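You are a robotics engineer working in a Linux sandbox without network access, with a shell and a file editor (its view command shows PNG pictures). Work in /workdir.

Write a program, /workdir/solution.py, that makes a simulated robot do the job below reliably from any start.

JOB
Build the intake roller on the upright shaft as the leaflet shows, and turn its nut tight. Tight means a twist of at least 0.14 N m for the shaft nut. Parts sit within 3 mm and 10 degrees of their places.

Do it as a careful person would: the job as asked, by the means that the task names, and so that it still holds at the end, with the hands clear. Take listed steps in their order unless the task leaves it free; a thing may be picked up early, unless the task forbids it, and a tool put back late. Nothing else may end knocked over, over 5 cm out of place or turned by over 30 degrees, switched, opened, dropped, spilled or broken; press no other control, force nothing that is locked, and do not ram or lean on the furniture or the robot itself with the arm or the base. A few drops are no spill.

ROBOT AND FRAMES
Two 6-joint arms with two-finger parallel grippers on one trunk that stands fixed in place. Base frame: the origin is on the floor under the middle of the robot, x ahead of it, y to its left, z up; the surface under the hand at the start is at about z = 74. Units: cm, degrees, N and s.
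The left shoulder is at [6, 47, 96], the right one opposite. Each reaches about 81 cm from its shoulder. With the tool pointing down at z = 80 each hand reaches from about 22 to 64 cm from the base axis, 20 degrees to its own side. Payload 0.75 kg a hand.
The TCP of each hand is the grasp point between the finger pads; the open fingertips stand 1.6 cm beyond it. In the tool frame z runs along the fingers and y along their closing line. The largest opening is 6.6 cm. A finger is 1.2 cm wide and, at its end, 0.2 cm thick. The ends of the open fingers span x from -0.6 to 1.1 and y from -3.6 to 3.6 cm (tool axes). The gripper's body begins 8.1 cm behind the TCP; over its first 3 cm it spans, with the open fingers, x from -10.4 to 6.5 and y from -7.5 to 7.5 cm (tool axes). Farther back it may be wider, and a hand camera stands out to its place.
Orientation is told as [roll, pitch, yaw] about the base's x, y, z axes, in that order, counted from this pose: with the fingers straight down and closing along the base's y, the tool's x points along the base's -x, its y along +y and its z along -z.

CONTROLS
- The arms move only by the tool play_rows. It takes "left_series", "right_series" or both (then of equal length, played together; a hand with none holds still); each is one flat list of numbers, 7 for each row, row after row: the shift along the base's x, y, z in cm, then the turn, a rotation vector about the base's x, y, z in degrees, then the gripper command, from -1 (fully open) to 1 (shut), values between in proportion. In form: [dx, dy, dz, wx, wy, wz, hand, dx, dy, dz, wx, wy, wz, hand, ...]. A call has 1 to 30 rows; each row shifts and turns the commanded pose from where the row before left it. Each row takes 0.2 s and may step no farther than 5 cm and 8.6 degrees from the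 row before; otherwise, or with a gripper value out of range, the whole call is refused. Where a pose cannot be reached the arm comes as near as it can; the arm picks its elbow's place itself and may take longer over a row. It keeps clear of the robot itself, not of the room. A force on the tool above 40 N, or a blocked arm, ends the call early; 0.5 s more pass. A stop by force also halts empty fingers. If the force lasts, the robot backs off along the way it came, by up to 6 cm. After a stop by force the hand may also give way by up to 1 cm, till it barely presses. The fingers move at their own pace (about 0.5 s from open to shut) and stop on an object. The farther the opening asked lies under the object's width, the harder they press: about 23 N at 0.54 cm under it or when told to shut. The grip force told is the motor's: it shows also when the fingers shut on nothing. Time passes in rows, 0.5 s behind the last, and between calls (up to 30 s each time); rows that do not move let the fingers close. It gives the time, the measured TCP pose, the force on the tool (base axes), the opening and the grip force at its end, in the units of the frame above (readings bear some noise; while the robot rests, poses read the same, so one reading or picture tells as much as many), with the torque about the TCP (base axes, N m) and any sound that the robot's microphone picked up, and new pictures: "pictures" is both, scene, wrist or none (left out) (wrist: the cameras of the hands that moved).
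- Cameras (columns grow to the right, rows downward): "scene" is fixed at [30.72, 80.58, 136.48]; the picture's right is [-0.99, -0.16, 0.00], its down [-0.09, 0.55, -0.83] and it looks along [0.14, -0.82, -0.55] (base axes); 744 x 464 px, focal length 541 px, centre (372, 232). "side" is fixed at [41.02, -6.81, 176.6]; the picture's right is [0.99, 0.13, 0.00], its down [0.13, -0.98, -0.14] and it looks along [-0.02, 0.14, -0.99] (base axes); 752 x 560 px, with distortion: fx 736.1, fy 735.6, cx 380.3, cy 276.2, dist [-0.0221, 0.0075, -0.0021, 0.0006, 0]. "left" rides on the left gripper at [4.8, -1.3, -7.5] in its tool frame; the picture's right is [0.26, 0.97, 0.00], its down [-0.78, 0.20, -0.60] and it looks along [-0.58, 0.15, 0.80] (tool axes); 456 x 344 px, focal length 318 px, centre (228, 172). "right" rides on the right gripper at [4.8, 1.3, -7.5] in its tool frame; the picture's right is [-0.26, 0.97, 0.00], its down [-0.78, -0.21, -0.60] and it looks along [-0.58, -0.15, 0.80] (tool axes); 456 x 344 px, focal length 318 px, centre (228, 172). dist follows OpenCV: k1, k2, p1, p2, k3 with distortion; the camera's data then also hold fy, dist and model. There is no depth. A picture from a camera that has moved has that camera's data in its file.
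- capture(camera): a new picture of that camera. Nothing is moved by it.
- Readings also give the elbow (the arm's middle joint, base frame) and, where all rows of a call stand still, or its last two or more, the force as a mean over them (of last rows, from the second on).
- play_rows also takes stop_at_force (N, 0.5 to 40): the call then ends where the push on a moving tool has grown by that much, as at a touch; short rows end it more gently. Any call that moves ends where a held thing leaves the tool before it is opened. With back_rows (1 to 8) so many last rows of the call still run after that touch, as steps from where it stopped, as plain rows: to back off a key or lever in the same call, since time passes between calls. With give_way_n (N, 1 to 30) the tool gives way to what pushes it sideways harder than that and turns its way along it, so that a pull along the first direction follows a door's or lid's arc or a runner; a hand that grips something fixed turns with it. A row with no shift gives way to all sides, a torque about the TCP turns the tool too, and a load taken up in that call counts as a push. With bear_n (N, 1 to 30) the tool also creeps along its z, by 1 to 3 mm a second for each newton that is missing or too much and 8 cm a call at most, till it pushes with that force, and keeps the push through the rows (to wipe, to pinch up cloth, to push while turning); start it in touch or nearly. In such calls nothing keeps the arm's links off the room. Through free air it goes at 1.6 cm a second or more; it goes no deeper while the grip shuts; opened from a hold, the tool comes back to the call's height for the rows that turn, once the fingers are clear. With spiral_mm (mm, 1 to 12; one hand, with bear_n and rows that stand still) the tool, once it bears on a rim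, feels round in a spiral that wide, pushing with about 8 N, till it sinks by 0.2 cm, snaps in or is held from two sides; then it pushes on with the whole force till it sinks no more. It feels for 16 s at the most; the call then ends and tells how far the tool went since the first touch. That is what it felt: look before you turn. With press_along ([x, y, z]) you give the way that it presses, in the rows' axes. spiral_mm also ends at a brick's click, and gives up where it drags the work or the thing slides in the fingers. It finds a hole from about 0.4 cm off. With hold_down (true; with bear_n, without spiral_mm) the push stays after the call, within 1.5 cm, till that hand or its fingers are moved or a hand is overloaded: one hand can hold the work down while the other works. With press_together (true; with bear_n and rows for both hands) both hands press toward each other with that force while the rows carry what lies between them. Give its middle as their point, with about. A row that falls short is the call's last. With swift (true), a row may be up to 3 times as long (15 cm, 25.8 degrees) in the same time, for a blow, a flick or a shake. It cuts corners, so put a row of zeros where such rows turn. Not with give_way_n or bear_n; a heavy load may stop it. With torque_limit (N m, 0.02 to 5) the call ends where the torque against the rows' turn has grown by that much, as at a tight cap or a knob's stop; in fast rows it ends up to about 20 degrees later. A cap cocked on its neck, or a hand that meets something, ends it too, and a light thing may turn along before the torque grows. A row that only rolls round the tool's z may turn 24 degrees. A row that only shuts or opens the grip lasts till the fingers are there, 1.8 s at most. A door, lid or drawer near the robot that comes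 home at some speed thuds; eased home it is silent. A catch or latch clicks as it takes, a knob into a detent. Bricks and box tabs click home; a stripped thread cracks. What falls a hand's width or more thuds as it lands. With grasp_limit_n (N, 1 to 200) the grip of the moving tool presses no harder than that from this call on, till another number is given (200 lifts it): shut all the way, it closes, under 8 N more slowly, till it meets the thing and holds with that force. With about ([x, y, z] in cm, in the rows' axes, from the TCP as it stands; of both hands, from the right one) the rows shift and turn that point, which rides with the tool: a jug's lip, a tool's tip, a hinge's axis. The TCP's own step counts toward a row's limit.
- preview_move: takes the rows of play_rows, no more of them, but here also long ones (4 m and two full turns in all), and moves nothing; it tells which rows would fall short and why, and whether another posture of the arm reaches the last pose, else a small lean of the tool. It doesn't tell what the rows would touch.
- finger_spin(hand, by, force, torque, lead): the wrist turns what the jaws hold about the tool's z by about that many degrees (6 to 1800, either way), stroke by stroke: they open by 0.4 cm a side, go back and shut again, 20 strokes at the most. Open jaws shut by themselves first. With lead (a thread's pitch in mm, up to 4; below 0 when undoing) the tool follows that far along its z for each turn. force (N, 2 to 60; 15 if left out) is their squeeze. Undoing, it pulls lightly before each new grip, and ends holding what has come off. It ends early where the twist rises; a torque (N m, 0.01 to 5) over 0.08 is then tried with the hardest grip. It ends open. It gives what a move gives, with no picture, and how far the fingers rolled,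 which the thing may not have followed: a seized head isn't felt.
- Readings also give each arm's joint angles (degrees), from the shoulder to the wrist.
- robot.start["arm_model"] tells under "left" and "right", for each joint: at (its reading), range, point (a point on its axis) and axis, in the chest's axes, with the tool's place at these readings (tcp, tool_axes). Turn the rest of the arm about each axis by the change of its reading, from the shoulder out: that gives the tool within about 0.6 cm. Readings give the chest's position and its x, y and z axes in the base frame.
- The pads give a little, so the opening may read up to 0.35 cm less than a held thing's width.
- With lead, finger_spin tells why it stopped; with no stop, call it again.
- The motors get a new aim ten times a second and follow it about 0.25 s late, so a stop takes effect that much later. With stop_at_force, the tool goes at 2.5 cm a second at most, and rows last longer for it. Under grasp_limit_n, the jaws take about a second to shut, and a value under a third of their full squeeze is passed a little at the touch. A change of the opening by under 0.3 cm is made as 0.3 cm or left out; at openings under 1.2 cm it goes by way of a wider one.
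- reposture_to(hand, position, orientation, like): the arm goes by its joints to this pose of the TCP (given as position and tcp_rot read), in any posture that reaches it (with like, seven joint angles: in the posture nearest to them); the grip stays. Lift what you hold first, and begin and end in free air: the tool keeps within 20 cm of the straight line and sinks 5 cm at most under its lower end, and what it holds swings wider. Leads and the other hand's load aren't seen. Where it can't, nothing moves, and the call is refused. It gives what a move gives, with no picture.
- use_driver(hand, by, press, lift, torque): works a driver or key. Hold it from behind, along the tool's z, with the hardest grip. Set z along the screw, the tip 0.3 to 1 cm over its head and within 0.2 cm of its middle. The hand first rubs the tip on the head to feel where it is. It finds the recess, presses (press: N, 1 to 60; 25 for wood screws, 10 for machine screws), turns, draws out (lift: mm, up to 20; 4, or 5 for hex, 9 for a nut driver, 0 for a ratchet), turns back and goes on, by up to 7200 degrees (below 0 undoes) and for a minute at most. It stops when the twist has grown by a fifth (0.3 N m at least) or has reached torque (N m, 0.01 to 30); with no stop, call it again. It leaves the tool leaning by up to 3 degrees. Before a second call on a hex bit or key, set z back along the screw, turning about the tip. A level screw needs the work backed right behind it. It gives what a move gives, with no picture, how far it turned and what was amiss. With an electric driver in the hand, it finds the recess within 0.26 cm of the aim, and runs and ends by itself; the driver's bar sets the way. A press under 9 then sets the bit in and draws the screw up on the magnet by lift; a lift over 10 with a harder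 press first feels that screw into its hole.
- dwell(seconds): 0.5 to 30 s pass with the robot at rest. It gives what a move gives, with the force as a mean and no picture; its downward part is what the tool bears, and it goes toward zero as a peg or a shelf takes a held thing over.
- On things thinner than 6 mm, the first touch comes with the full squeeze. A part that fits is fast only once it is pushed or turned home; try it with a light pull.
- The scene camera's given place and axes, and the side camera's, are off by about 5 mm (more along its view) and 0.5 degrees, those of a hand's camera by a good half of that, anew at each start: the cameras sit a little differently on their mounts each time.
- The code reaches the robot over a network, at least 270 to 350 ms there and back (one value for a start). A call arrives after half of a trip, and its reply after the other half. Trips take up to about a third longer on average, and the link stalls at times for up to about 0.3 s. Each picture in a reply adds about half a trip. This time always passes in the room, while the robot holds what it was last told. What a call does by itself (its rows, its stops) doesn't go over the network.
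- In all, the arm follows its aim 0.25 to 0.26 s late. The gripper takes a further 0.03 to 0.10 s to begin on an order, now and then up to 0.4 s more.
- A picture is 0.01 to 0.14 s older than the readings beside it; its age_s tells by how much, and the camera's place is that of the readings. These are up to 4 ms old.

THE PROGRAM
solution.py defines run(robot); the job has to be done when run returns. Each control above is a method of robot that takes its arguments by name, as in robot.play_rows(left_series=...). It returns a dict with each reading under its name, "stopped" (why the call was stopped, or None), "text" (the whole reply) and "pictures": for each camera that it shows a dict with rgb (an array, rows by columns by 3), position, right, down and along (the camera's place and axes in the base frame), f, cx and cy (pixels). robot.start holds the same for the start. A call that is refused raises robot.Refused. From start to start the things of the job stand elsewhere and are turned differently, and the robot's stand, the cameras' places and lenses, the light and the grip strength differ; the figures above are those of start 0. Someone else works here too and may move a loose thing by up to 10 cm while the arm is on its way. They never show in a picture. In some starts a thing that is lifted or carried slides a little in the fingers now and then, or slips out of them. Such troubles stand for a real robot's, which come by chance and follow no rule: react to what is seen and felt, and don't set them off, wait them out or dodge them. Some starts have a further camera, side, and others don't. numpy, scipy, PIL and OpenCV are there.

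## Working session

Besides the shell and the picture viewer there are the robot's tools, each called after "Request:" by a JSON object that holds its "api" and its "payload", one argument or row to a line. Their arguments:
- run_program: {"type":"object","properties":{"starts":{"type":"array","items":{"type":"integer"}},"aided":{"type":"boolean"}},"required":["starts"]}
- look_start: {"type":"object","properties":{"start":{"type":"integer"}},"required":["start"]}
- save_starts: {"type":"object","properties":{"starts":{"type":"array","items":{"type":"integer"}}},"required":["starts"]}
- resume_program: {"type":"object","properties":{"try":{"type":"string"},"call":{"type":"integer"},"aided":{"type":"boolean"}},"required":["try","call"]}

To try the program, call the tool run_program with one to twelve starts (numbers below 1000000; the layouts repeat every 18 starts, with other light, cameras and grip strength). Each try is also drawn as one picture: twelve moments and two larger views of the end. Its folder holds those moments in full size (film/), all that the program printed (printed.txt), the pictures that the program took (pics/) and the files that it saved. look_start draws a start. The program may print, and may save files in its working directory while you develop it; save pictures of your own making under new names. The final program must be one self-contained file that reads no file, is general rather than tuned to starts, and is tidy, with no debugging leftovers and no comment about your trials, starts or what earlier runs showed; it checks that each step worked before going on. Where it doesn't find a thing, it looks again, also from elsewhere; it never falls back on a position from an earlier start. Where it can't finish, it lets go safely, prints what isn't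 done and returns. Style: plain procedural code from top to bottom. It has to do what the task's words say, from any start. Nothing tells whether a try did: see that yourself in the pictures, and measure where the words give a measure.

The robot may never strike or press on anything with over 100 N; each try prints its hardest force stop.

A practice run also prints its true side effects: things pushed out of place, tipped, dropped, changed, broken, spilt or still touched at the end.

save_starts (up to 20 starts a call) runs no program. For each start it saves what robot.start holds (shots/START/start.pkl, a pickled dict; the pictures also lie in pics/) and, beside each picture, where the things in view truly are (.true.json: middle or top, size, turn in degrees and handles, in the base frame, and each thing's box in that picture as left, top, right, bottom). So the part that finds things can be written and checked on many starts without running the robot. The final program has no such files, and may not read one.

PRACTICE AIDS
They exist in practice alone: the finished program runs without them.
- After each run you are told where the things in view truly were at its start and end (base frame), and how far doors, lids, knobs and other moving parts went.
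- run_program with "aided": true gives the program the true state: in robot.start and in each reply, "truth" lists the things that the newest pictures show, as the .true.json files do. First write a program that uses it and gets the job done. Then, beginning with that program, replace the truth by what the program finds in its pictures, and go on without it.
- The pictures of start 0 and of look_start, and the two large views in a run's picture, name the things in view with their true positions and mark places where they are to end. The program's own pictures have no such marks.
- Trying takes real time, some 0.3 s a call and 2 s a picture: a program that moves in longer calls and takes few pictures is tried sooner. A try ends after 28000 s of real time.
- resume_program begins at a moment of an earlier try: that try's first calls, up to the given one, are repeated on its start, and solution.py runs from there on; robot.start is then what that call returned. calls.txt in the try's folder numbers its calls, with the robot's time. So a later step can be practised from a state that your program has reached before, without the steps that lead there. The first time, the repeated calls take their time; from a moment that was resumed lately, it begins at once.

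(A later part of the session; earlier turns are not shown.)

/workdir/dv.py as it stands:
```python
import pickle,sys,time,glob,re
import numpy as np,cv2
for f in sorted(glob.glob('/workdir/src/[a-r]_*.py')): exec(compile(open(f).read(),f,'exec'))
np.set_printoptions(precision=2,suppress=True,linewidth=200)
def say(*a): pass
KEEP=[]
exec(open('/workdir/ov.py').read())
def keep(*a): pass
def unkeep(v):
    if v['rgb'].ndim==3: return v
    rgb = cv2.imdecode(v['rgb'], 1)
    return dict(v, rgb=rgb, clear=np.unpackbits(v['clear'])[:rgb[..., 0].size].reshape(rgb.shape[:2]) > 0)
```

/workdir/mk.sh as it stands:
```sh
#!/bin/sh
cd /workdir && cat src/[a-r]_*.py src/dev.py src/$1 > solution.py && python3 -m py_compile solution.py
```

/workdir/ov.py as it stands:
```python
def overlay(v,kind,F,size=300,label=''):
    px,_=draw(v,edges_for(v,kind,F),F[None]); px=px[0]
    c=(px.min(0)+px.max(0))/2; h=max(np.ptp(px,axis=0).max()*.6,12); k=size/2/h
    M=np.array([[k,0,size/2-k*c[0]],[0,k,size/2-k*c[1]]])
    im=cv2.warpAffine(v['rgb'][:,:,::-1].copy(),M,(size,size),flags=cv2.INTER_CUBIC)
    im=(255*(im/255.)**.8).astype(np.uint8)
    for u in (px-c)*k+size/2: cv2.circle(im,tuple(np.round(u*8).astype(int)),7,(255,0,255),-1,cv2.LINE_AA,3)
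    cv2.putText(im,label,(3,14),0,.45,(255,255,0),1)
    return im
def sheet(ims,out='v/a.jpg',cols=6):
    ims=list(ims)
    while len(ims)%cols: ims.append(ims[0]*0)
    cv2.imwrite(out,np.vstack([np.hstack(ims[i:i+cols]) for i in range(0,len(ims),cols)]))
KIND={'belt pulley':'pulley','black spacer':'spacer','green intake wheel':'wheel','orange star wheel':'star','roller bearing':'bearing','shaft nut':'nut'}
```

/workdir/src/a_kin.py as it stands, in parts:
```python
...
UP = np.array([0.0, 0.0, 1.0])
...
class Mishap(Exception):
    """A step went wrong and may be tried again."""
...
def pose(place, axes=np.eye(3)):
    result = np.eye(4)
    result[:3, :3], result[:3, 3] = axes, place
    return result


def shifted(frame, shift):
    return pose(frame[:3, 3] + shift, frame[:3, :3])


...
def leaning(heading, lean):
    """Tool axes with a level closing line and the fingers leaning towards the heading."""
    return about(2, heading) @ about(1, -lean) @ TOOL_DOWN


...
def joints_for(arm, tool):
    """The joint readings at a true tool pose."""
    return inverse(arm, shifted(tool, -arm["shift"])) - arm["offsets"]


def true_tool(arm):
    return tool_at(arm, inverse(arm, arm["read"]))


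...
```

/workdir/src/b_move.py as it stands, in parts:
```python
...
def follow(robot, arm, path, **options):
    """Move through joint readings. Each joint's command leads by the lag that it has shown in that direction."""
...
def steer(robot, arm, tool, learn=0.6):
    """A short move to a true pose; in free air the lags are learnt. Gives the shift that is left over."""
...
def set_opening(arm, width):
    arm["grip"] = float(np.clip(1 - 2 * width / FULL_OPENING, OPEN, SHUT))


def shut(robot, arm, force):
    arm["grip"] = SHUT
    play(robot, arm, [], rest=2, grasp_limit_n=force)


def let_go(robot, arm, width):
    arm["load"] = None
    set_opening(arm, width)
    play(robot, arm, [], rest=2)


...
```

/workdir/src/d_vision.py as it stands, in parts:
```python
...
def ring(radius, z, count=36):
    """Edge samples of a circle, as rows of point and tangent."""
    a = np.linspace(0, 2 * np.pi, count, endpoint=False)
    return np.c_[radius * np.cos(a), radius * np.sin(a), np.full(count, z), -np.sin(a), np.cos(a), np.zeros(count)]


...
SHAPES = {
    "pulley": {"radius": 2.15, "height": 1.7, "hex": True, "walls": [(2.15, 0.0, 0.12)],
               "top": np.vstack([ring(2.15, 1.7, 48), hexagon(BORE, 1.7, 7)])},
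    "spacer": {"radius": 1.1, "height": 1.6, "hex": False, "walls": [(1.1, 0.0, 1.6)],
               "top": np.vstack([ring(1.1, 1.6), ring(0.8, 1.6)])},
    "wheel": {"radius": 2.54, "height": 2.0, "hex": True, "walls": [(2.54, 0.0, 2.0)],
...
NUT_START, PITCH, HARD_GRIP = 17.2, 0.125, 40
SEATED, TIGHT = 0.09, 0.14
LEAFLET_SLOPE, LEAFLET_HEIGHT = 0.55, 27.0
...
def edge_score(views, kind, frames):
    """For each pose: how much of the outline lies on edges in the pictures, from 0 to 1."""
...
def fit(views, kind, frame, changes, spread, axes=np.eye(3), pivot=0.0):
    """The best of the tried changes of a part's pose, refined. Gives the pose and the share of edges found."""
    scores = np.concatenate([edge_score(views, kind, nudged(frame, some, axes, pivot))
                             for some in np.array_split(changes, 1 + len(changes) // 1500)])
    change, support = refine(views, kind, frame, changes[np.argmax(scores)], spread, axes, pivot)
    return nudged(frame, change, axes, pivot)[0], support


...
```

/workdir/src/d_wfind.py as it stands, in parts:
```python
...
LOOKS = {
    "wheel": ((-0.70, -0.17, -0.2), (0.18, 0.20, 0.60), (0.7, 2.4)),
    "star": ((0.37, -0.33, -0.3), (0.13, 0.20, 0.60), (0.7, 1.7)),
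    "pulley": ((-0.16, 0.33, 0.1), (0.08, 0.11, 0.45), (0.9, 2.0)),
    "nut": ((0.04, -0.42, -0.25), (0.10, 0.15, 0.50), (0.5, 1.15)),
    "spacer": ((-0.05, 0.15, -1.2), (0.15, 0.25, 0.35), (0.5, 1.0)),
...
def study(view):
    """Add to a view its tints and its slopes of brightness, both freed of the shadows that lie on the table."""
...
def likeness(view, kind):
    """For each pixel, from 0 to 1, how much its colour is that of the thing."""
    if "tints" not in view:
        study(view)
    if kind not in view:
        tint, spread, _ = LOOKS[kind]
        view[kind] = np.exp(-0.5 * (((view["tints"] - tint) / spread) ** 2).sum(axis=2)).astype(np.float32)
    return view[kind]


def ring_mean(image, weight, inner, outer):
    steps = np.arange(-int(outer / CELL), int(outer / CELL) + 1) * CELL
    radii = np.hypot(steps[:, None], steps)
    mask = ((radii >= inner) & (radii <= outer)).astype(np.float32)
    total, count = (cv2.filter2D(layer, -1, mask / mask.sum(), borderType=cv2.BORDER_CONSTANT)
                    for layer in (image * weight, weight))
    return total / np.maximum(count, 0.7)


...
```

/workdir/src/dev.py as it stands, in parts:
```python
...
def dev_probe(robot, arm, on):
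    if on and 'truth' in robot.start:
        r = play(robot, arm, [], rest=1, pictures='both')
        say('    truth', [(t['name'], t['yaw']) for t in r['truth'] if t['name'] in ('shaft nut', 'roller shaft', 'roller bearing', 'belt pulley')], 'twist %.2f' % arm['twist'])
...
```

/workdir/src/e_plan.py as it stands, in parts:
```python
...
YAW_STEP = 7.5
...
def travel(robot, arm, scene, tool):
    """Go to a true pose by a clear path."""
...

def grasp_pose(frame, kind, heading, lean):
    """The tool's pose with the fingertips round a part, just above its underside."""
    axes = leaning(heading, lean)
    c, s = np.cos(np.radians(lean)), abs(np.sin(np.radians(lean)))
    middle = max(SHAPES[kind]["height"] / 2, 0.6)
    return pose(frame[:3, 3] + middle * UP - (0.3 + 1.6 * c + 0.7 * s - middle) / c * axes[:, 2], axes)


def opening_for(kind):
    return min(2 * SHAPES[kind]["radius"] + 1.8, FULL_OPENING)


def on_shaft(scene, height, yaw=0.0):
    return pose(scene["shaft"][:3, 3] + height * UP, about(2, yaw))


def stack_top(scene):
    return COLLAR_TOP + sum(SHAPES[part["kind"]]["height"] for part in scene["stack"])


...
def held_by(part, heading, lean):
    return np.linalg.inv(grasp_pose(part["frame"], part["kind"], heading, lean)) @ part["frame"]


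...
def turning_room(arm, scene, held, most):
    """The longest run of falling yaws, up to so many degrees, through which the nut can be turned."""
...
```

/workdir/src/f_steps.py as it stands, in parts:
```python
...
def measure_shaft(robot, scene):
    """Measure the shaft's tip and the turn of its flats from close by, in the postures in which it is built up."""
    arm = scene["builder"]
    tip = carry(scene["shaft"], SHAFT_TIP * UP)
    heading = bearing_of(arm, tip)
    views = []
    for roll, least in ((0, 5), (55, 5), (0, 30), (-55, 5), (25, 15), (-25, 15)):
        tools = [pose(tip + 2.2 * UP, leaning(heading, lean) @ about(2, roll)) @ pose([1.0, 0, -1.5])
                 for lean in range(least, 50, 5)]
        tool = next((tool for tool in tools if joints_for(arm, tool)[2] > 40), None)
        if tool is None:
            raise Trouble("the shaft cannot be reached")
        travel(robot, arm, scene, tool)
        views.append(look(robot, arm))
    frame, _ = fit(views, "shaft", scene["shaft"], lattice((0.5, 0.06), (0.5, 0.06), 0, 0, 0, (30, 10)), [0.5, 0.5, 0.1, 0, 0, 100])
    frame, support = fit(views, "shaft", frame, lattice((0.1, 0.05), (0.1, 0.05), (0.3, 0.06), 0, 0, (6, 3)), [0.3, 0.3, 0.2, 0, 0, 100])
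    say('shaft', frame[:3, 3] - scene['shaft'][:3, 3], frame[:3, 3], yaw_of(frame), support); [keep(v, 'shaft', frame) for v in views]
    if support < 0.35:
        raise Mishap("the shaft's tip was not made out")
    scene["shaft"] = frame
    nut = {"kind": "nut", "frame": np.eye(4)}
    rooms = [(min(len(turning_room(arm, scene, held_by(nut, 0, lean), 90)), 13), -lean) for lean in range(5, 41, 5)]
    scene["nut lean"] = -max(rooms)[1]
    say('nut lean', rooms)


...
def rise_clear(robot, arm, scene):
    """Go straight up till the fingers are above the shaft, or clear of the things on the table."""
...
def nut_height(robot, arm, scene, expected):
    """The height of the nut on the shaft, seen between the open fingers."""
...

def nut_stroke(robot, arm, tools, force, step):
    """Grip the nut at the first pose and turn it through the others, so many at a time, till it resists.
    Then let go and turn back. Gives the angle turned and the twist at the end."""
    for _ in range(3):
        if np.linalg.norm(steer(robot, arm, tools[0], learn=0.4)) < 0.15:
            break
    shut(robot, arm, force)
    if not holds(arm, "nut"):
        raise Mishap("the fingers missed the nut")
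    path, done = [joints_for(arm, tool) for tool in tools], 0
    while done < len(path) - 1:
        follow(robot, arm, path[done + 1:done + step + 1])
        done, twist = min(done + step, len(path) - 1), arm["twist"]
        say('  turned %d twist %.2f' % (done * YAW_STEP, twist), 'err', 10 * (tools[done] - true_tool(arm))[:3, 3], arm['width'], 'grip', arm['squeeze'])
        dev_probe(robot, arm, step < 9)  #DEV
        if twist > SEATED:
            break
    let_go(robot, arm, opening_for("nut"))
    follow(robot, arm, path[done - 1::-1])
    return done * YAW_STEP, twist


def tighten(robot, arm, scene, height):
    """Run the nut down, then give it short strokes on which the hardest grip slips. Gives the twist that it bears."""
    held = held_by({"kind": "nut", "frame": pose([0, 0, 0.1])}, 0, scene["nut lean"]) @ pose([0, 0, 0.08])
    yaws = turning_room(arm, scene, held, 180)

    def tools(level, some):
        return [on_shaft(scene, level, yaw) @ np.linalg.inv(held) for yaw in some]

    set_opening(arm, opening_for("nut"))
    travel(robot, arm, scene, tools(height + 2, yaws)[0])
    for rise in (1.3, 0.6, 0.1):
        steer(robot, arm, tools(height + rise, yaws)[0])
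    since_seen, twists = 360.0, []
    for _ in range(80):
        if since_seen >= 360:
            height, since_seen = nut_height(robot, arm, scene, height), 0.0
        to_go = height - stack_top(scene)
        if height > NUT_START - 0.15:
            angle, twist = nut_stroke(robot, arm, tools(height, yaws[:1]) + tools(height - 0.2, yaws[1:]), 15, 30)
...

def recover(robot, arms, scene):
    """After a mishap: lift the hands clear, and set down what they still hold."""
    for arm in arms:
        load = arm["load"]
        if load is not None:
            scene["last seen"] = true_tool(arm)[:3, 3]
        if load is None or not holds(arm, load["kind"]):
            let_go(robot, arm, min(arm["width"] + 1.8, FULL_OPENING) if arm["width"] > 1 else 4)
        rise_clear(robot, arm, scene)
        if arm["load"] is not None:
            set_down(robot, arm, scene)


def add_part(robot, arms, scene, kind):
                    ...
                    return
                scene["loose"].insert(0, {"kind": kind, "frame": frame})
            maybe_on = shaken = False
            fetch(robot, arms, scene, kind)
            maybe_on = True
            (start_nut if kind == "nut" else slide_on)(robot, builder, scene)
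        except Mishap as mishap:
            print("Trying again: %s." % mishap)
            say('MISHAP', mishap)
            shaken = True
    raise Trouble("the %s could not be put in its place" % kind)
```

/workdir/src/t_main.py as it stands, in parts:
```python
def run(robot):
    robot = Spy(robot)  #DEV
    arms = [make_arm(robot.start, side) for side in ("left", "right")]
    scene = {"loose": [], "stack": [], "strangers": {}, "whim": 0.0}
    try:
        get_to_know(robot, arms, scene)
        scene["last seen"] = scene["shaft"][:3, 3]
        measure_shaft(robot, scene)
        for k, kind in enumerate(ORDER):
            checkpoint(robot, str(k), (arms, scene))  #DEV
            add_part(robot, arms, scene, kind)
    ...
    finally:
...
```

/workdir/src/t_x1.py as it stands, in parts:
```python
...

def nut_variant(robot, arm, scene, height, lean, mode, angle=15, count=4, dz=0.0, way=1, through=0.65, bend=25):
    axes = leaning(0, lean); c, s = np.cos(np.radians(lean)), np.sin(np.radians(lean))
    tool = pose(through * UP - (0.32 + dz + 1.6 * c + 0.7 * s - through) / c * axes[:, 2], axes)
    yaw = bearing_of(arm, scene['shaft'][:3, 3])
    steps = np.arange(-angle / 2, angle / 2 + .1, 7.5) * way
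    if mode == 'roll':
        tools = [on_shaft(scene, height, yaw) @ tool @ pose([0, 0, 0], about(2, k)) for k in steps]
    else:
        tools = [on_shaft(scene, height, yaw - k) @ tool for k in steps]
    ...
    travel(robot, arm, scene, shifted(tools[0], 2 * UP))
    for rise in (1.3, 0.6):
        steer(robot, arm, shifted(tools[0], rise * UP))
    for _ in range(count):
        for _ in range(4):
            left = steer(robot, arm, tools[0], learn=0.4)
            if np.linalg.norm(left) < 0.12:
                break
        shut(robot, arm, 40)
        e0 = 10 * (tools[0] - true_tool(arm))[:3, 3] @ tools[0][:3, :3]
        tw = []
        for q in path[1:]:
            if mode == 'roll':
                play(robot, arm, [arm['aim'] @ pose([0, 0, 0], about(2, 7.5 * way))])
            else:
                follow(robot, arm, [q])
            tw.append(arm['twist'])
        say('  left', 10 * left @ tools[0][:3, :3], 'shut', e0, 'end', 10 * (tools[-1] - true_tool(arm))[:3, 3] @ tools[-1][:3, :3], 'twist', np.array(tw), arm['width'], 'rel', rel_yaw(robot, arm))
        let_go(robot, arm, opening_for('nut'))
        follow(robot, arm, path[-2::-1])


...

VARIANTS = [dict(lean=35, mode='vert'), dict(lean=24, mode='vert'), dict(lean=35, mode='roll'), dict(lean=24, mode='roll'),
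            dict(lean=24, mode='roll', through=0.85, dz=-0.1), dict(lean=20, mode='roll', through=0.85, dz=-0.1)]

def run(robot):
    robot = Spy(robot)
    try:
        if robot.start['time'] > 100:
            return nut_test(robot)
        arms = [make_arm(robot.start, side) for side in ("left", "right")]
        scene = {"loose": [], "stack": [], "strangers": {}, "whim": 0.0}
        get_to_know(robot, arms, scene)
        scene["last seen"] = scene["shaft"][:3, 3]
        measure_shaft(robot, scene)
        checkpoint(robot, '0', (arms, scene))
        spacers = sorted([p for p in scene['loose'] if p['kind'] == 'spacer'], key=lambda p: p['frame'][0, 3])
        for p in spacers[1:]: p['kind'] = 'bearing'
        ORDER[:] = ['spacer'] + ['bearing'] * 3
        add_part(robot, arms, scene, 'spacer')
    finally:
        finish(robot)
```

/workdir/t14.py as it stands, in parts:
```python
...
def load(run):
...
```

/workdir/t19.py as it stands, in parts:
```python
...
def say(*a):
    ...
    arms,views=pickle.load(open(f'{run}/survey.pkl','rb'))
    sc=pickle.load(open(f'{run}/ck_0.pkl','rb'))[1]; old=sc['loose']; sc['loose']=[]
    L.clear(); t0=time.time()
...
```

```bash
cd /workdir; ls -l --time-style=+%H:%M:%S runs/023_start55/{solution.py,printed.txt} runs/024_start41/{solution.py,printed.txt} | cut -c24-; grep -v "steer\|keep\|travel" runs/024_start41/dbg.txt | cut -c1-200; for s in 55 46; do grep -v "steer\|blob" runs/023_start$s/dbg.txt | awk '/CHECKPOINT/{f=1} f' | cut -c1-120 | head -24; done
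```

```text
t     0 17:49:19 runs/023_start55/printed.txt
t 74255 17:49:18 runs/023_start55/solution.py
t     0 17:54:43 runs/024_start41/printed.txt
t 74255 17:54:43 runs/024_start41/solution.py
start rel 43.0
VARIANT 35 vert 15 0.0 1 0.65 bend [60, 61, 60] @3 18:48
  left [-0.13  0.91 -0.65] shut [ 0.2   0.96 -0.66] end [-1.01  0.82  0.36] twist [0.07 0.06] 2.44 rel 43.0
  left [ 2.19  0.06 -0.  ] shut [ 2.24  0.54 -0.11] end [0.22 1.03 1.16] twist [0.1  0.14] 2.44 rel 43.0
  left [ 0.28 -0.91  0.38] shut [ 0.25 -0.43  0.43] end [0.04 0.83 0.5 ] twist [0.07 0.09] 2.44 rel 43.0
  left [-0.05 -0.97 -0.47] shut [ 0.39 -0.22 -0.18] end [-0.68  0.52  0.42] twist [0.08 0.06] 2.44 rel 42.0
VARIANT 24 vert 15 0.0 1 0.65 bend [43, 43, 43] @41 18:52
  left [ 1.24 -0.96  0.25] shut [ 1.35 -0.83  0.19] end [0.34 0.79 0.48] twist [0.08 0.12] 2.44 rel 43.0
  left [-0.81 -0.42  0.12] shut [-1.16  0.31  0.27] end [-0.48  1.13 -0.55] twist [0.11 0.11] 2.44 rel 43.0
  left [-0.67  0.5  -1.18] shut [ 0.59  0.94 -1.01] end [-0.65  1.21 -0.64] twist [0.16 0.12] 2.44 rel 43.0
  left [ 1.97 -0.11  1.26] shut [1.93 0.15 1.07] end [1.5  0.94 1.43] twist [0.07 0.13] 2.44 rel 43.0
VARIANT 35 roll 15 0.0 1 0.65 bend [61, 61, 61] @84 18:56
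  left [0.62 0.64 0.25] shut [ 1.07  0.68 -0.09] end [ 1.1   1.45 -0.73] twist [0.16 0.3 ] 2.48 rel 42.0
  left [-2.63 -0.89 -2.39] shut [-2.72  0.04 -2.13] end [-2.72  1.85 -1.71] twist [0.13 0.2 ] 2.44 rel 42.0
  left [-0.66 -0.46 -0.31] shut [-0.66  0.28 -0.04] end [0.01 1.36 0.36] twist [0.17 0.26] 2.48 rel 43.0
  left [-0.94 -0.28  1.55] shut [-0.17  0.39  1.48] end [0.29 1.39 1.58] twist [0.11 0.23] 2.44 rel 43.0
VARIANT 24 roll 15 0.0 1 0.65 bend [43, 43, 43] @126 19:00
  left [ 0.93 -0.16 -0.17] shut [ 0.39  0.65 -0.09] end [-0.45  1.37 -0.45] twist [0.16 0.27] 2.48 rel 43.0
  left [-1.    0.51 -2.37] shut [-1.2   1.12 -2.11] end [ 0.1   1.75 -2.16] twist [0.26 0.24] 2.48 rel 43.0
  left [-0.01 -0.28 -0.73] shut [-0.3   0.4  -0.11] end [-0.35  2.07  0.39] twist [0.12 0.25] 2.48 rel 43.0
  left [0.29 0.82 0.13] shut [-0.79  1.42  0.5 ] end [-0.72  1.82  0.67] twist [0.19 0.25] 2.48 rel 43.0
VARIANT 24 roll 15 -0.1 1 0.85 bend [43, 43, 43] @165 19:03
  left [ 0.81 -0.14  0.09] shut [ 0.53 -0.19 -1.09] end [-0.22  1.14 -1.51] twist [0.25 0.32] 2.52 rel 43.0
  left [-1.78 -0.9  -3.11] shut [-1.91 -0.58 -3.16] end [-1.75  1.95 -2.88] twist [0.33 0.37] 2.48 rel 42.0
  left [0.62 0.08 0.66] shut [0.78 0.27 0.51] end [1.52 1.32 0.57] twist [0.22 0.32] 2.48 rel 42.0
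  left [-0.33 -0.46 -1.68] shut [-1.43  0.15 -1.81] end [-1.97  1.35 -1.92] twist [0.21 0.25] 2.48 rel 42.0
VARIANT 20 roll 15 -0.1 1 0.85 bend [34, 34, 34] @204 19:07
  left [-2.39  0.08 -2.36] shut [-2.28  0.41 -2.6 ] end [-1.31  1.31 -2.81] twist [0.19 0.24] 2.48 rel 42.0
  left [ 1.28 -0.48 -1.11] shut [ 0.26 -0.03 -0.62] end [ 0.69  1.36 -0.62] twist [0.23 0.32] 2.48 rel 41.0
  left [0.56 1.03 0.17] shut [-0.52  0.84 -0.78] end [-0.26  1.55 -0.58] twist [0.21 0.29] 2.48 rel 42.0
  left [-0.31  0.27 -0.47] shut [-1.46  0.36  0.17] end [-0.02  1.49  0.09] twist [0.18 0.25] 2.48 rel 42.0
CHECKPOINT 0 @60 17:51
PICK spacer right -178 20 @62 17:51
travel 4 2.4 [20.26  1.09 80.28]
see spacer [-0.05 -0.09 -0.02] 0.66 colour 0.59
   keep 6
see spacer [ 0.04 -0.01 -0.02] 0.68 colour 0.57
   keep 7
see spacer [-0.06  0.04 -0.08] 0.64 colour 0.53
   keep 8
load spacer tight [-0.    0.01  0.  ] 0.65 wide [-0.01 -0.    0.03] [ 0.04  0.3  -0.22] 0.66 held [ 0.28 -0.04  2.21] 2.
   keep 9
travel 4 2.4 [36.19 -2.51 95.98]
load spacer tight [ 0.01 -0.    0.03] 0.66 wide [-0.1  -0.04  0.25] [ 0.1   1.34 -0.6 ] 0.89 held [ 0.28 -0.03  2.21] 2.
   keep 10
load spacer tight [ 0. -0. -0.] 0.82 wide [ 0.01 -0.   -0.02] [ 0.03 -0.09 -0.2 ] 0.84 held [ 0.18 -0.08  2.46] 2.12
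   keep 11
load spacer tight [ 0.    0.   -0.01] 0.78 wide [ 0.02  0.01 -0.05] [-0.02 -0.06  0.11] 0.78 held [ 0.18 -0.08  2.46] 2.
   keep 12
entered 15.139099932641955
release 7.9919576082017585 3.6
travel 4 2.4 [33.39 -2.23 81.88]
on shaft? spacer colour at expected 0.22 5
   keep 13
on shaft [ 0.01 -0.01 -0.08] 0.54
CHECKPOINT 0 @60 17:51
PICK spacer left -179 25 @62 17:51
travel 3 2.4 [19.16 10.88 80.22]
see spacer [ 0.57 -0.4  -0.  ] 0.17 colour 0.00
   keep 6
MISHAP the spacer is not where it was @64 17:51
travel 3 2.4 [14.95 16.25 91.23]
PICK spacer left -74 5 @71 17:52
travel 3 2.4 [26.5  11.49 80.27]
see spacer [ 0.04 -0.   -0.1 ] 0.85 colour 0.42
   keep 7
see spacer [ 0.02 -0.03 -0.13] 0.87 colour 0.28
   keep 8
see spacer [ 0.    0.03 -0.12] 0.75 colour 0.27
   keep 9
load spacer tight [-0.02 -0.    0.02] 0.69 wide [-0.1   0.02  0.13] [-0.29 -1.07  0.37] 0.84 held [0.04 0.03 1.96] 2.11
   keep 10
travel 3 2.4 [35.33  3.16 95.83]
load spacer tight [ 0.07 -0.01  0.08] 0.78 wide [0.03 0.01 0.17] [-0.13 -0.17  0.15] 0.88 held [-0.06  0.05  2.1 ] 2.11
   keep 11
load spacer tight [-0. -0.  0.] 0.85 wide [-0.01  0.    0.02] [-0.28  0.18  0.31] 0.85 held [-0.04  0.06  2.27] 2.11
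   keep 12
load spacer tight [-0.  0.  0.] 0.83 wide [-0.01  0.01  0.01] [-0.04 -0.01  0.04] 0.81 held [-0.04  0.05  2.27] 2.11
   keep 13
```

```bash
cd /workdir
python3 - <<'E'
exec(open('/workdir/dv.py').read())
ims=[]
for s,idx in ((55,range(6,14)),(46,range(7,14))):
    K=pickle.load(open('/workdir/runs/023_start%d/keep.pkl'%s,'rb'))
    ims+=[overlay(unkeep(K[i][0]),K[i][1],K[i][2],260,'%d %d'%(s,i)) for i in idx]
sheet(ims,cols=5)
E
sed -i 's/through=0.65, bend=25):/through=0.65, force=40):/; s/        shut(robot, arm, 40)/        shut(robot, arm, force)/; s/way, through, .bend/way, through, force, '"'"'bend/' src/t_x1.py
python3 - <<'E'
p='/workdir/src/t_x1.py'
s=open(p).read()
a=s.index("VARIANTS = ["); b=s.index("def run(")
s=s[:a]+'''B = dict(lean=25, mode='vert', through=0.85, dz=-0.1)
VARIANTS = [dict(B, way=-1, angle=22.5, count=3), dict(B, angle=22.5, force=8, count=3), dict(B, force=12, count=2), dict(B, force=17, count=2), dict(B, count=3)]


'''+s[b:]
s=s.replace("arm['width'], 'rel'","arm['width'], arm['squeeze'], 'rel'")
open(p,'w').write(s)
E
./mk.sh t_x1.py
```

```text
(no output)
```

View /workdir/v/a.jpg

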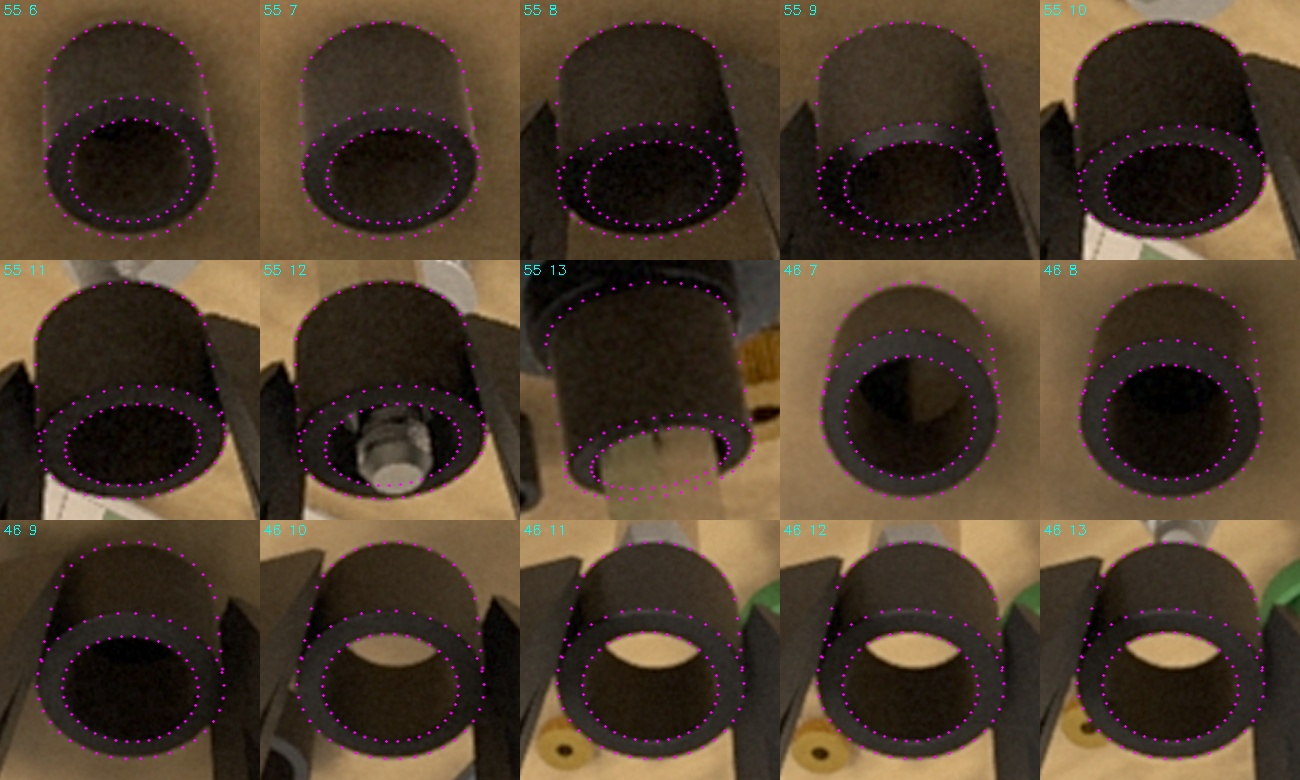

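Request:
{"api": "resume_program", "payload": {
  "try": "022_start41",
  "call": 715,
  "aided": true
}}

```text
start 41: the program ran to its end; ended at 1328 s after 142 calls; force stops 0; side effects: none; picture: runs/025_start41/film.png
truly, at the start (base frame, cm): belt pulley middle [34.7, -15.0, 74.8], turned 34.0 degrees; black spacer middle [62.0, 24.1, 74.8], turned 152.0 degrees; green intake wheel middle [37.1, 5.5, 75.0], turned 51.0 degrees; black spacer middle [54.6, 25.9, 74.8], turned 93.0 degrees; orange star wheel middle [45.3, -16.9, 74.7], turned -166.0 degrees; black spacer middle [41.8, 17.3, 74.8], turned -156.0 degrees; green intake wheel middle [42.1, 24.7, 75.0], turned 78.0 degrees; roller bearing middle [45.5, 11.1, 74.4], turned -130.0 degrees; shaft nut middle [59.4, -12.2, 74.7], turned 159.0 degrees; roller shaft middle [51.0, 3.0, 83.0], turned -90.0 degrees; worn wheel middle [48.0, -37.0, 75.7], turned -90.0 degrees; output carrier middle [44.5, 41.0, 75.8], turned -50.0 degrees; axle nut middle [52.0, -52.0, 82.4], turned -90.0 degrees; cover nut middle [37.0, 45.0, 74.8], turned -90.0 degrees; new wheel middle [52.0, -52.0, 78.9], turned -90.0 degrees; red fork leg middle [52.0, -54.2, 81.2], turned -89.0 degrees
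truly, at the end (base frame, cm): belt pulley middle [51.0, 3.0, 78.4], turned 24.0 degrees; green intake wheel middle [51.0, 3.0, 88.4], turned -35.0 degrees; orange star wheel middle [51.0, 3.0, 85.2], turned 144.0 degrees; green intake wheel middle [51.0, 3.0, 81.9], turned 144.0 degrees; roller bearing middle [51.0, 3.0, 89.9], turned -94.0 degrees; shaft nut middle [51.0, 3.0, 91.2], turned -49.0 degrees; roller shaft middle [51.0, 3.0, 83.0], turned -92.0 degrees; roller leaflet middle [81.3, 7.4, 87.3], turned -72.0 degrees; worn wheel middle [48.0, -37.0, 75.7], turned -90.0 degrees; axle nut middle [52.0, -52.0, 82.4], turned -90.0 degrees; red fork leg middle [52.0, -54.2, 81.2], turned -89.0 degrees; output carrier middle [44.5, 41.0, 75.8], turned -50.0 degrees; new wheel middle [52.0, -52.0, 78.9], turned -90.0 degrees
```

```bash
cd /workdir; grep -v "steer\|keep\|travel" runs/025_start41/dbg.txt | cut -c1-200; cat > t20.py <<'E'
exec(open('dv.py').read())
V=[]
for run in glob.glob('runs/022_*')+glob.glob('runs/023_*'):
    K=pickle.load(open(run+'/keep.pkl','rb')); table=pickle.load(open(run+'/ck_0.pkl','rb'))[1]['table']
    for v,k,F in K:
        if F[2,3]<75 and k!='shaft': V.append((run,unkeep(v),k,F,table))
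import collections
R=collections.defaultdict(list)
for run,v,k,F,table in V:
    F2,s=fit([v],k,F,np.zeros((1,6)),[2,2,2,0,0,100])
    if s>.6: R[k].append((F2[2,3]-table,s))
for k in R: print(k,len(R[k]),np.median(R[k],axis=0),np.std(R[k],axis=0))
S=[x for x in V if x[2]=='spacer']
for r,ri,h in [(1.1,.8,1.6),(1.08,.8,1.6),(1.08,.78,1.6),(1.06,.78,1.6),(1.08,.76,1.6),(1.08,.78,1.56),(1.06,.8,1.58),(1.06,.76,1.56)]:
    SHAPES['spacer'].update(walls=[(r,0,h)],top=np.vstack([ring(r,h),ring(ri,h)]))
    o=[]
    for run,v,k,F,table in S:
        F2,s=fit([v],k,F,np.zeros((1,6)),[2,2,2,0,0,100]); o.append((F2[2,3]-table,s,edge_score([v],k,F2[None])[0]))
    print(r,ri,h,np.round(np.median(o,axis=0),3).tolist())
E
python3 t20.py
```

```text
start rel 43.0
VARIANT 25 vert 22.5 -0.1 -1 0.85 40 bend [43, 44, 44, 43] @3 19:14
  left [-0.7   0.1  -2.68] shut [-0.8   0.57 -2.8 ] end [-3.04  1.26 -1.26] twist [-0.12 -0.14 -0.12] 2.48 22.9 rel 44.0
  left [-0.45  0.12  0.44] shut [0.51 0.36 0.33] end [-1.28  1.33  1.61] twist [-0.1  -0.16 -0.17] 2.48 23.0 rel 46.0
  left [-0.66 -0.21  0.92] shut [-0.26  0.66  0.85] end [-0.94  1.64  0.97] twist [-0.07 -0.15 -0.06] 2.48 23.2 rel 45.0
VARIANT 25 vert 22.5 -0.1 1 0.85 8 bend [43, 44, 44, 43] @34 19:17
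  left [-1.02  0.1  -0.49] shut [-1.16  1.36 -0.87] end [-1.74  0.98 -0.26] twist [0.03 0.03 0.01] 2.55 7.5 rel nan
  left [1.99 0.7  0.07] shut [1.43 1.15 0.11] end [-0.46  0.99  0.93] twist [0.05 0.04 0.08] 2.55 7.6 rel 46.0
  left [-0.08 -0.17  1.58] shut [0.83 1.34 1.44] end [0.53 1.05 0.67] twist [0.06 0.03 0.1 ] 2.55 7.2 rel 46.0
VARIANT 25 vert 15 -0.1 1 0.85 12 bend [44, 44, 44] @68 19:19
  left [-0.22  0.4   0.71] shut [-1.46  0.99 -2.48] end [-1.46  1.09 -2.19] twist [0.09 0.04] 2.52 10.9 rel 46.0
  left [ 0.23 -0.9  -0.11] shut [ 1.41  0.23 -0.79] end [ 1.3   0.92 -0.79] twist [0.08 0.04] 2.52 11.2 rel 46.0
VARIANT 25 vert 15 -0.1 1 0.85 17 bend [44, 44, 44] @88 19:21
  left [-0.37  0.32 -1.8 ] shut [-1.19  0.93 -1.46] end [-0.04  1.   -1.3 ] twist [0.16 0.09] 2.52 13.5 rel nan
  left [-0.59  0.37 -0.39] shut [-0.27  0.85 -0.27] end [ 0.24  0.89 -0.37] twist [0.12 0.04] 2.52 13.0 rel 46.0
VARIANT 25 vert 15 -0.1 1 0.85 40 bend [44, 44, 44] @111 19:23
  left [ 2.23 -0.1   2.79] shut [2.16 0.23 3.22] end [3.12 0.89 2.8 ] twist [0.18 0.08] 2.48 23.3 rel 45.0
  left [ 0.74 -0.29 -1.41] shut [ 0.86  0.19 -1.55] end [-1.09  0.85 -0.24] twist [0.17 0.06] 2.48 23.8 rel 44.0
  left [-0.24  0.64 -0.41] shut [-0.18  0.72 -0.44] end [-0.64  0.97  0.11] twist [0.22 0.07] 2.48 23.0 rel 44.0
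pulley 21 [-0.04  0.89] [0.07 0.05]
spacer 57 [-0.16  0.92] [0.11 0.07]
wheel 35 [-0.03  0.82] [0.07 0.04]
star 27 [0.08 0.77] [0.08 0.06]
bearing 17 [-0.06  0.86] [0.06 0.05]
nut 15 [0.05 0.82] [0.07 0.06]
1.1 0.8 1.6 [-0.164, 0.912, 0.755]
1.08 0.8 1.6 [-0.064, 0.875, 0.746]
1.08 0.78 1.6 [-0.031, 0.916, 0.754]
1.06 0.78 1.6 [0.083, 0.885, 0.749]
1.08 0.76 1.6 [0.019, 0.896, 0.752]
1.08 0.78 1.56 [0.052, 0.916, 0.757]
1.06 0.8 1.58 [0.096, 0.792, 0.734]
1.06 0.76 1.56 [0.19, 0.917, 0.757]
```

```bash
cd /workdir && sort -k4 -n -r mem.txt | head -3; python3 - <<'E'
p='src/d_vision.py'
s=open(p).read()
s=s.replace('''"spacer": {"radius": 1.1, "height": 1.6, "hex": False, "walls": [(1.1, 0.0, 1.6)],
               "top": np.vstack([ring(1.1, 1.6), ring(0.8, 1.6)])},''','''"spacer": {"radius": 1.1, "height": 1.6, "hex": False, "walls": [(1.08, 0.0, 1.6)],
               "top": np.vstack([ring(1.08, 1.6), ring(0.78, 1.6)])},''')
open(p,'w').write(s)

p='src/e_plan.py'
s=open(p).read()
a=s.index("def grasp_pose"); b=s.index("def opening_for")
s=s[:a]+'''def grasp_pose(frame, kind, heading, lean):
    """The tool's pose with the fingertips round a part, just above its underside."""
    axes = leaning(heading, lean)
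    c, s = np.cos(np.radians(lean)), abs(np.sin(np.radians(lean)))
    middle = 0.85 if kind == "nut" else max(SHAPES[kind]["height"] / 2, 0.6)
    return pose(frame[:3, 3] + middle * UP - (0.3 + 1.6 * c + 0.7 * s - middle) / c * axes[:, 2], axes)


'''+s[b:]
open(p,'w').write(s)

p='src/f_steps.py'
s=open(p).read()
s=s.replace('''    rooms = [(min(len(turning_room(arm, scene, held_by(nut, 0, lean), 90)), 13), -lean) for lean in range(5, 41, 5)]''','''    rooms = [(len(turning_room(arm, scene, held_by(nut, 0, lean), 60)), -lean) for lean in range(5, 41, 5)]''')
a=s.index("def nut_stroke"); b=s.index("def recover")
s=s[:a]+'''def nut_stroke(robot, arm, tools, force, step):
    """Grip the nut at the first pose and turn it through the others, so many at a time, till it resists.
    Then let go and turn back. Gives the angle turned and the greatest twist felt."""
    for rise in (0, 0.15, 0.3, None):
        if rise is None:
            raise Mishap("the fingers miss the nut")
        for _ in range(4):
            if np.linalg.norm(steer(robot, arm, shifted(tools[0], rise * UP), learn=0.4)) < 0.15:
                break
        shut(robot, arm, force)
        if abs(arm["width"] - NUT_GRIP) < 0.13:
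            break
        say('REGRIP', arm['width'])
        let_go(robot, arm, opening_for("nut"))
    path, done, twist, width = [joints_for(arm, shifted(tool, rise * UP)) for tool in tools], 0, 0.0, arm["width"]
    while done < len(path) - 1 and (twist < SEATED or done < 2) and arm["width"] > width - 0.07:
        follow(robot, arm, path[done + 1:done + step + 1])
        done, twist = min(done + step, len(path) - 1), max(twist, arm["twist"] / -tools[0][2, 2])
        say('  turned %d twist %.2f' % (done * YAW_STEP, arm["twist"] / -tools[0][2, 2]), 'err', 10 * (tools[done] - true_tool(arm))[:3, 3], arm['width'], 'grip', arm['squeeze'])
    if arm["width"] <= width - 0.07:
        twist = max(twist, SEATED)
    dev_probe(robot, arm, step < 9)  #DEV
    let_go(robot, arm, opening_for("nut"))
    follow(robot, arm, path[done - 1::-1])
    return done * YAW_STEP, twist


def tighten(robot, arm, scene, height):
    """Run the nut down, then give it short strokes on which the hardest grip slips. Gives the twist that it bears."""
    held = held_by({"kind": "nut", "frame": np.eye(4)}, 0, scene["nut lean"]) @ pose(0.03 * UP)
    yaws = turning_room(arm, scene, held, 180)
    middle = yaws[len(yaws) // 2 - 1:][:3]

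    def tools(level, some):
        return [on_shaft(scene, level, yaw) @ np.linalg.inv(held) for yaw in some]

    set_opening(arm, opening_for("nut"))
    travel(robot, arm, scene, tools(height + 2, yaws)[0])
    for rise in (1.3, 0.6, 0.1):
        steer(robot, arm, tools(height + rise, yaws)[0])
    since_seen, twists = 360.0, [0.0] * int(height < stack_top(scene) + 0.15)
    for _ in range(120):
        if since_seen >= 360:
            height, since_seen = nut_height(robot, arm, scene, height), 0.0
        near_seat = height < stack_top(scene) + 0.3
        if len(twists) == 1:
            follow(robot, arm, [joints_for(arm, tool) for tool in tools(height, yaws[yaws >= middle[0]])])
        if twists:
            twists.append(nut_stroke(robot, arm, tools(height, middle), HARD_GRIP, 1)[1])
            if len(twists) >= 7 and np.median(twists[-5:]) > TIGHT + 0.02 or len(twists) > 24:
                break
            if len(twists) >= 4 and max(twists[-3:]) < SEATED:
                follow(robot, arm, [joints_for(arm, tool) for tool in tools(height, yaws[yaws >= middle[0]][::-1])])
                twists = []
            continue
        if height > NUT_START - 0.15:
            angle, twist = nut_stroke(robot, arm, tools(height, yaws[:1]) + tools(height - 0.2, yaws[1:]), 15, 30)
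        else:
            angle, twist = nut_stroke(robot, arm, tools(height, yaws), HARD_GRIP, 3 if near_seat else 30)
        height, since_seen = height - PITCH * angle / 360, since_seen + angle
        if near_seat and twist >= SEATED:
            twists = [twist]
    height = nut_height(robot, arm, scene, height)
    rise_clear(robot, arm, scene)
    if height > stack_top(scene) + 0.2:
        raise Mishap("the nut has not come down on the bearing")
    if max(twists, default=0) < TIGHT:
        raise Mishap("the nut is not tight")
    return max(twists)


'''+s[b:]
open(p,'w').write(s)
p='src/d_vision.py'
s=open(p).read()
s=s.replace("SEATED, TIGHT = 0.09, 0.14","NUT_GRIP, SEATED, TIGHT = 2.48, 0.1, 0.14")
open(p,'w').write(s)

p='src/d_wfind.py'
s=open(p).read()
old=s[s.index("    if kind not in view:"):s.index("def ring_mean")]
s=s.replace(old,'''    tint, spread, _ = np.float32(LOOKS[kind][0]), np.float32(LOOKS[kind][1]), None
    return np.exp(-0.5 * (((view["tints"] - tint) / spread) ** 2).sum(axis=2))


''').replace('tint, spread, _ = np.float32(LOOKS[kind][0]), np.float32(LOOKS[kind][1]), None','tint, spread = np.float32(LOOKS[kind][:2])')
open(p,'w').write(s)
E
sed -i "s/sc\['loose'\]=\[\]/sc['loose']=[]; sc['strangers']={}/" t19.py; /usr/bin/time -f %MkB python3 t19.py runs/023_start55 | cut -c1-250; cat >> src/dev.py <<'E'
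def dev_truth(robot):
    if 'truth' in robot.start:
        r = robot.capture(camera='scene')
        say('TRUTH', [(t['name'], t['centre'], t['tilt']) for t in r.get('truth', []) if t['name'] in ('belt pulley', 'black spacer', 'green intake wheel', 'orange star wheel', 'roller bearing', 'shaft nut')])
E
sed -i "s/            say('MISHAP', mishap)/            say('MISHAP', mishap); dev_truth(robot)/" src/f_steps.py; ./mk.sh t_main.py
```

```text
16:42 Mem: 3984 1444 2436 13 325 2539 1.21 0.41 0.14 2/157 3818
16:51 Mem: 3984 1428 2525 13 254 2556 0.07 0.13 0.10 1/157 3996
16:52 Mem: 3984 1427 2522 13 258 2557 0.05 0.12 0.10 2/157 4002bash: /usr/bin/time: No such file or directory
```

```bash
cd /workdir && wc -l src/*.py && ls runs | tail -20
```

```text
  126 src/a_kin.py
  100 src/b_move.py
   92 src/c_calib.py
  184 src/d_vision.py
  177 src/d_wfind.py
   55 src/dev.py
  270 src/e_plan.py
  449 src/f_steps.py
   62 src/t_e1.py
   13 src/t_e2.py
   22 src/t_e3.py
   19 src/t_e4.py
   25 src/t_e5.py
   24 src/t_e6.py
   35 src/t_e7.py
   28 src/t_e8.py
   26 src/t_e9.py
   17 src/t_main.py
   17 src/t_p1.py
   48 src/t_survey.py
   78 src/t_x1.py
 1867 total
012_start12
013_start12
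014_start12
015_start12
016_start12
017_start12
018_start12
019_start0
020_start1
021_start1
022_start0
022_start41
022_start45
022_start46
022_start52
022_start55
023_start46
023_start55
024_start41
025_start41
```

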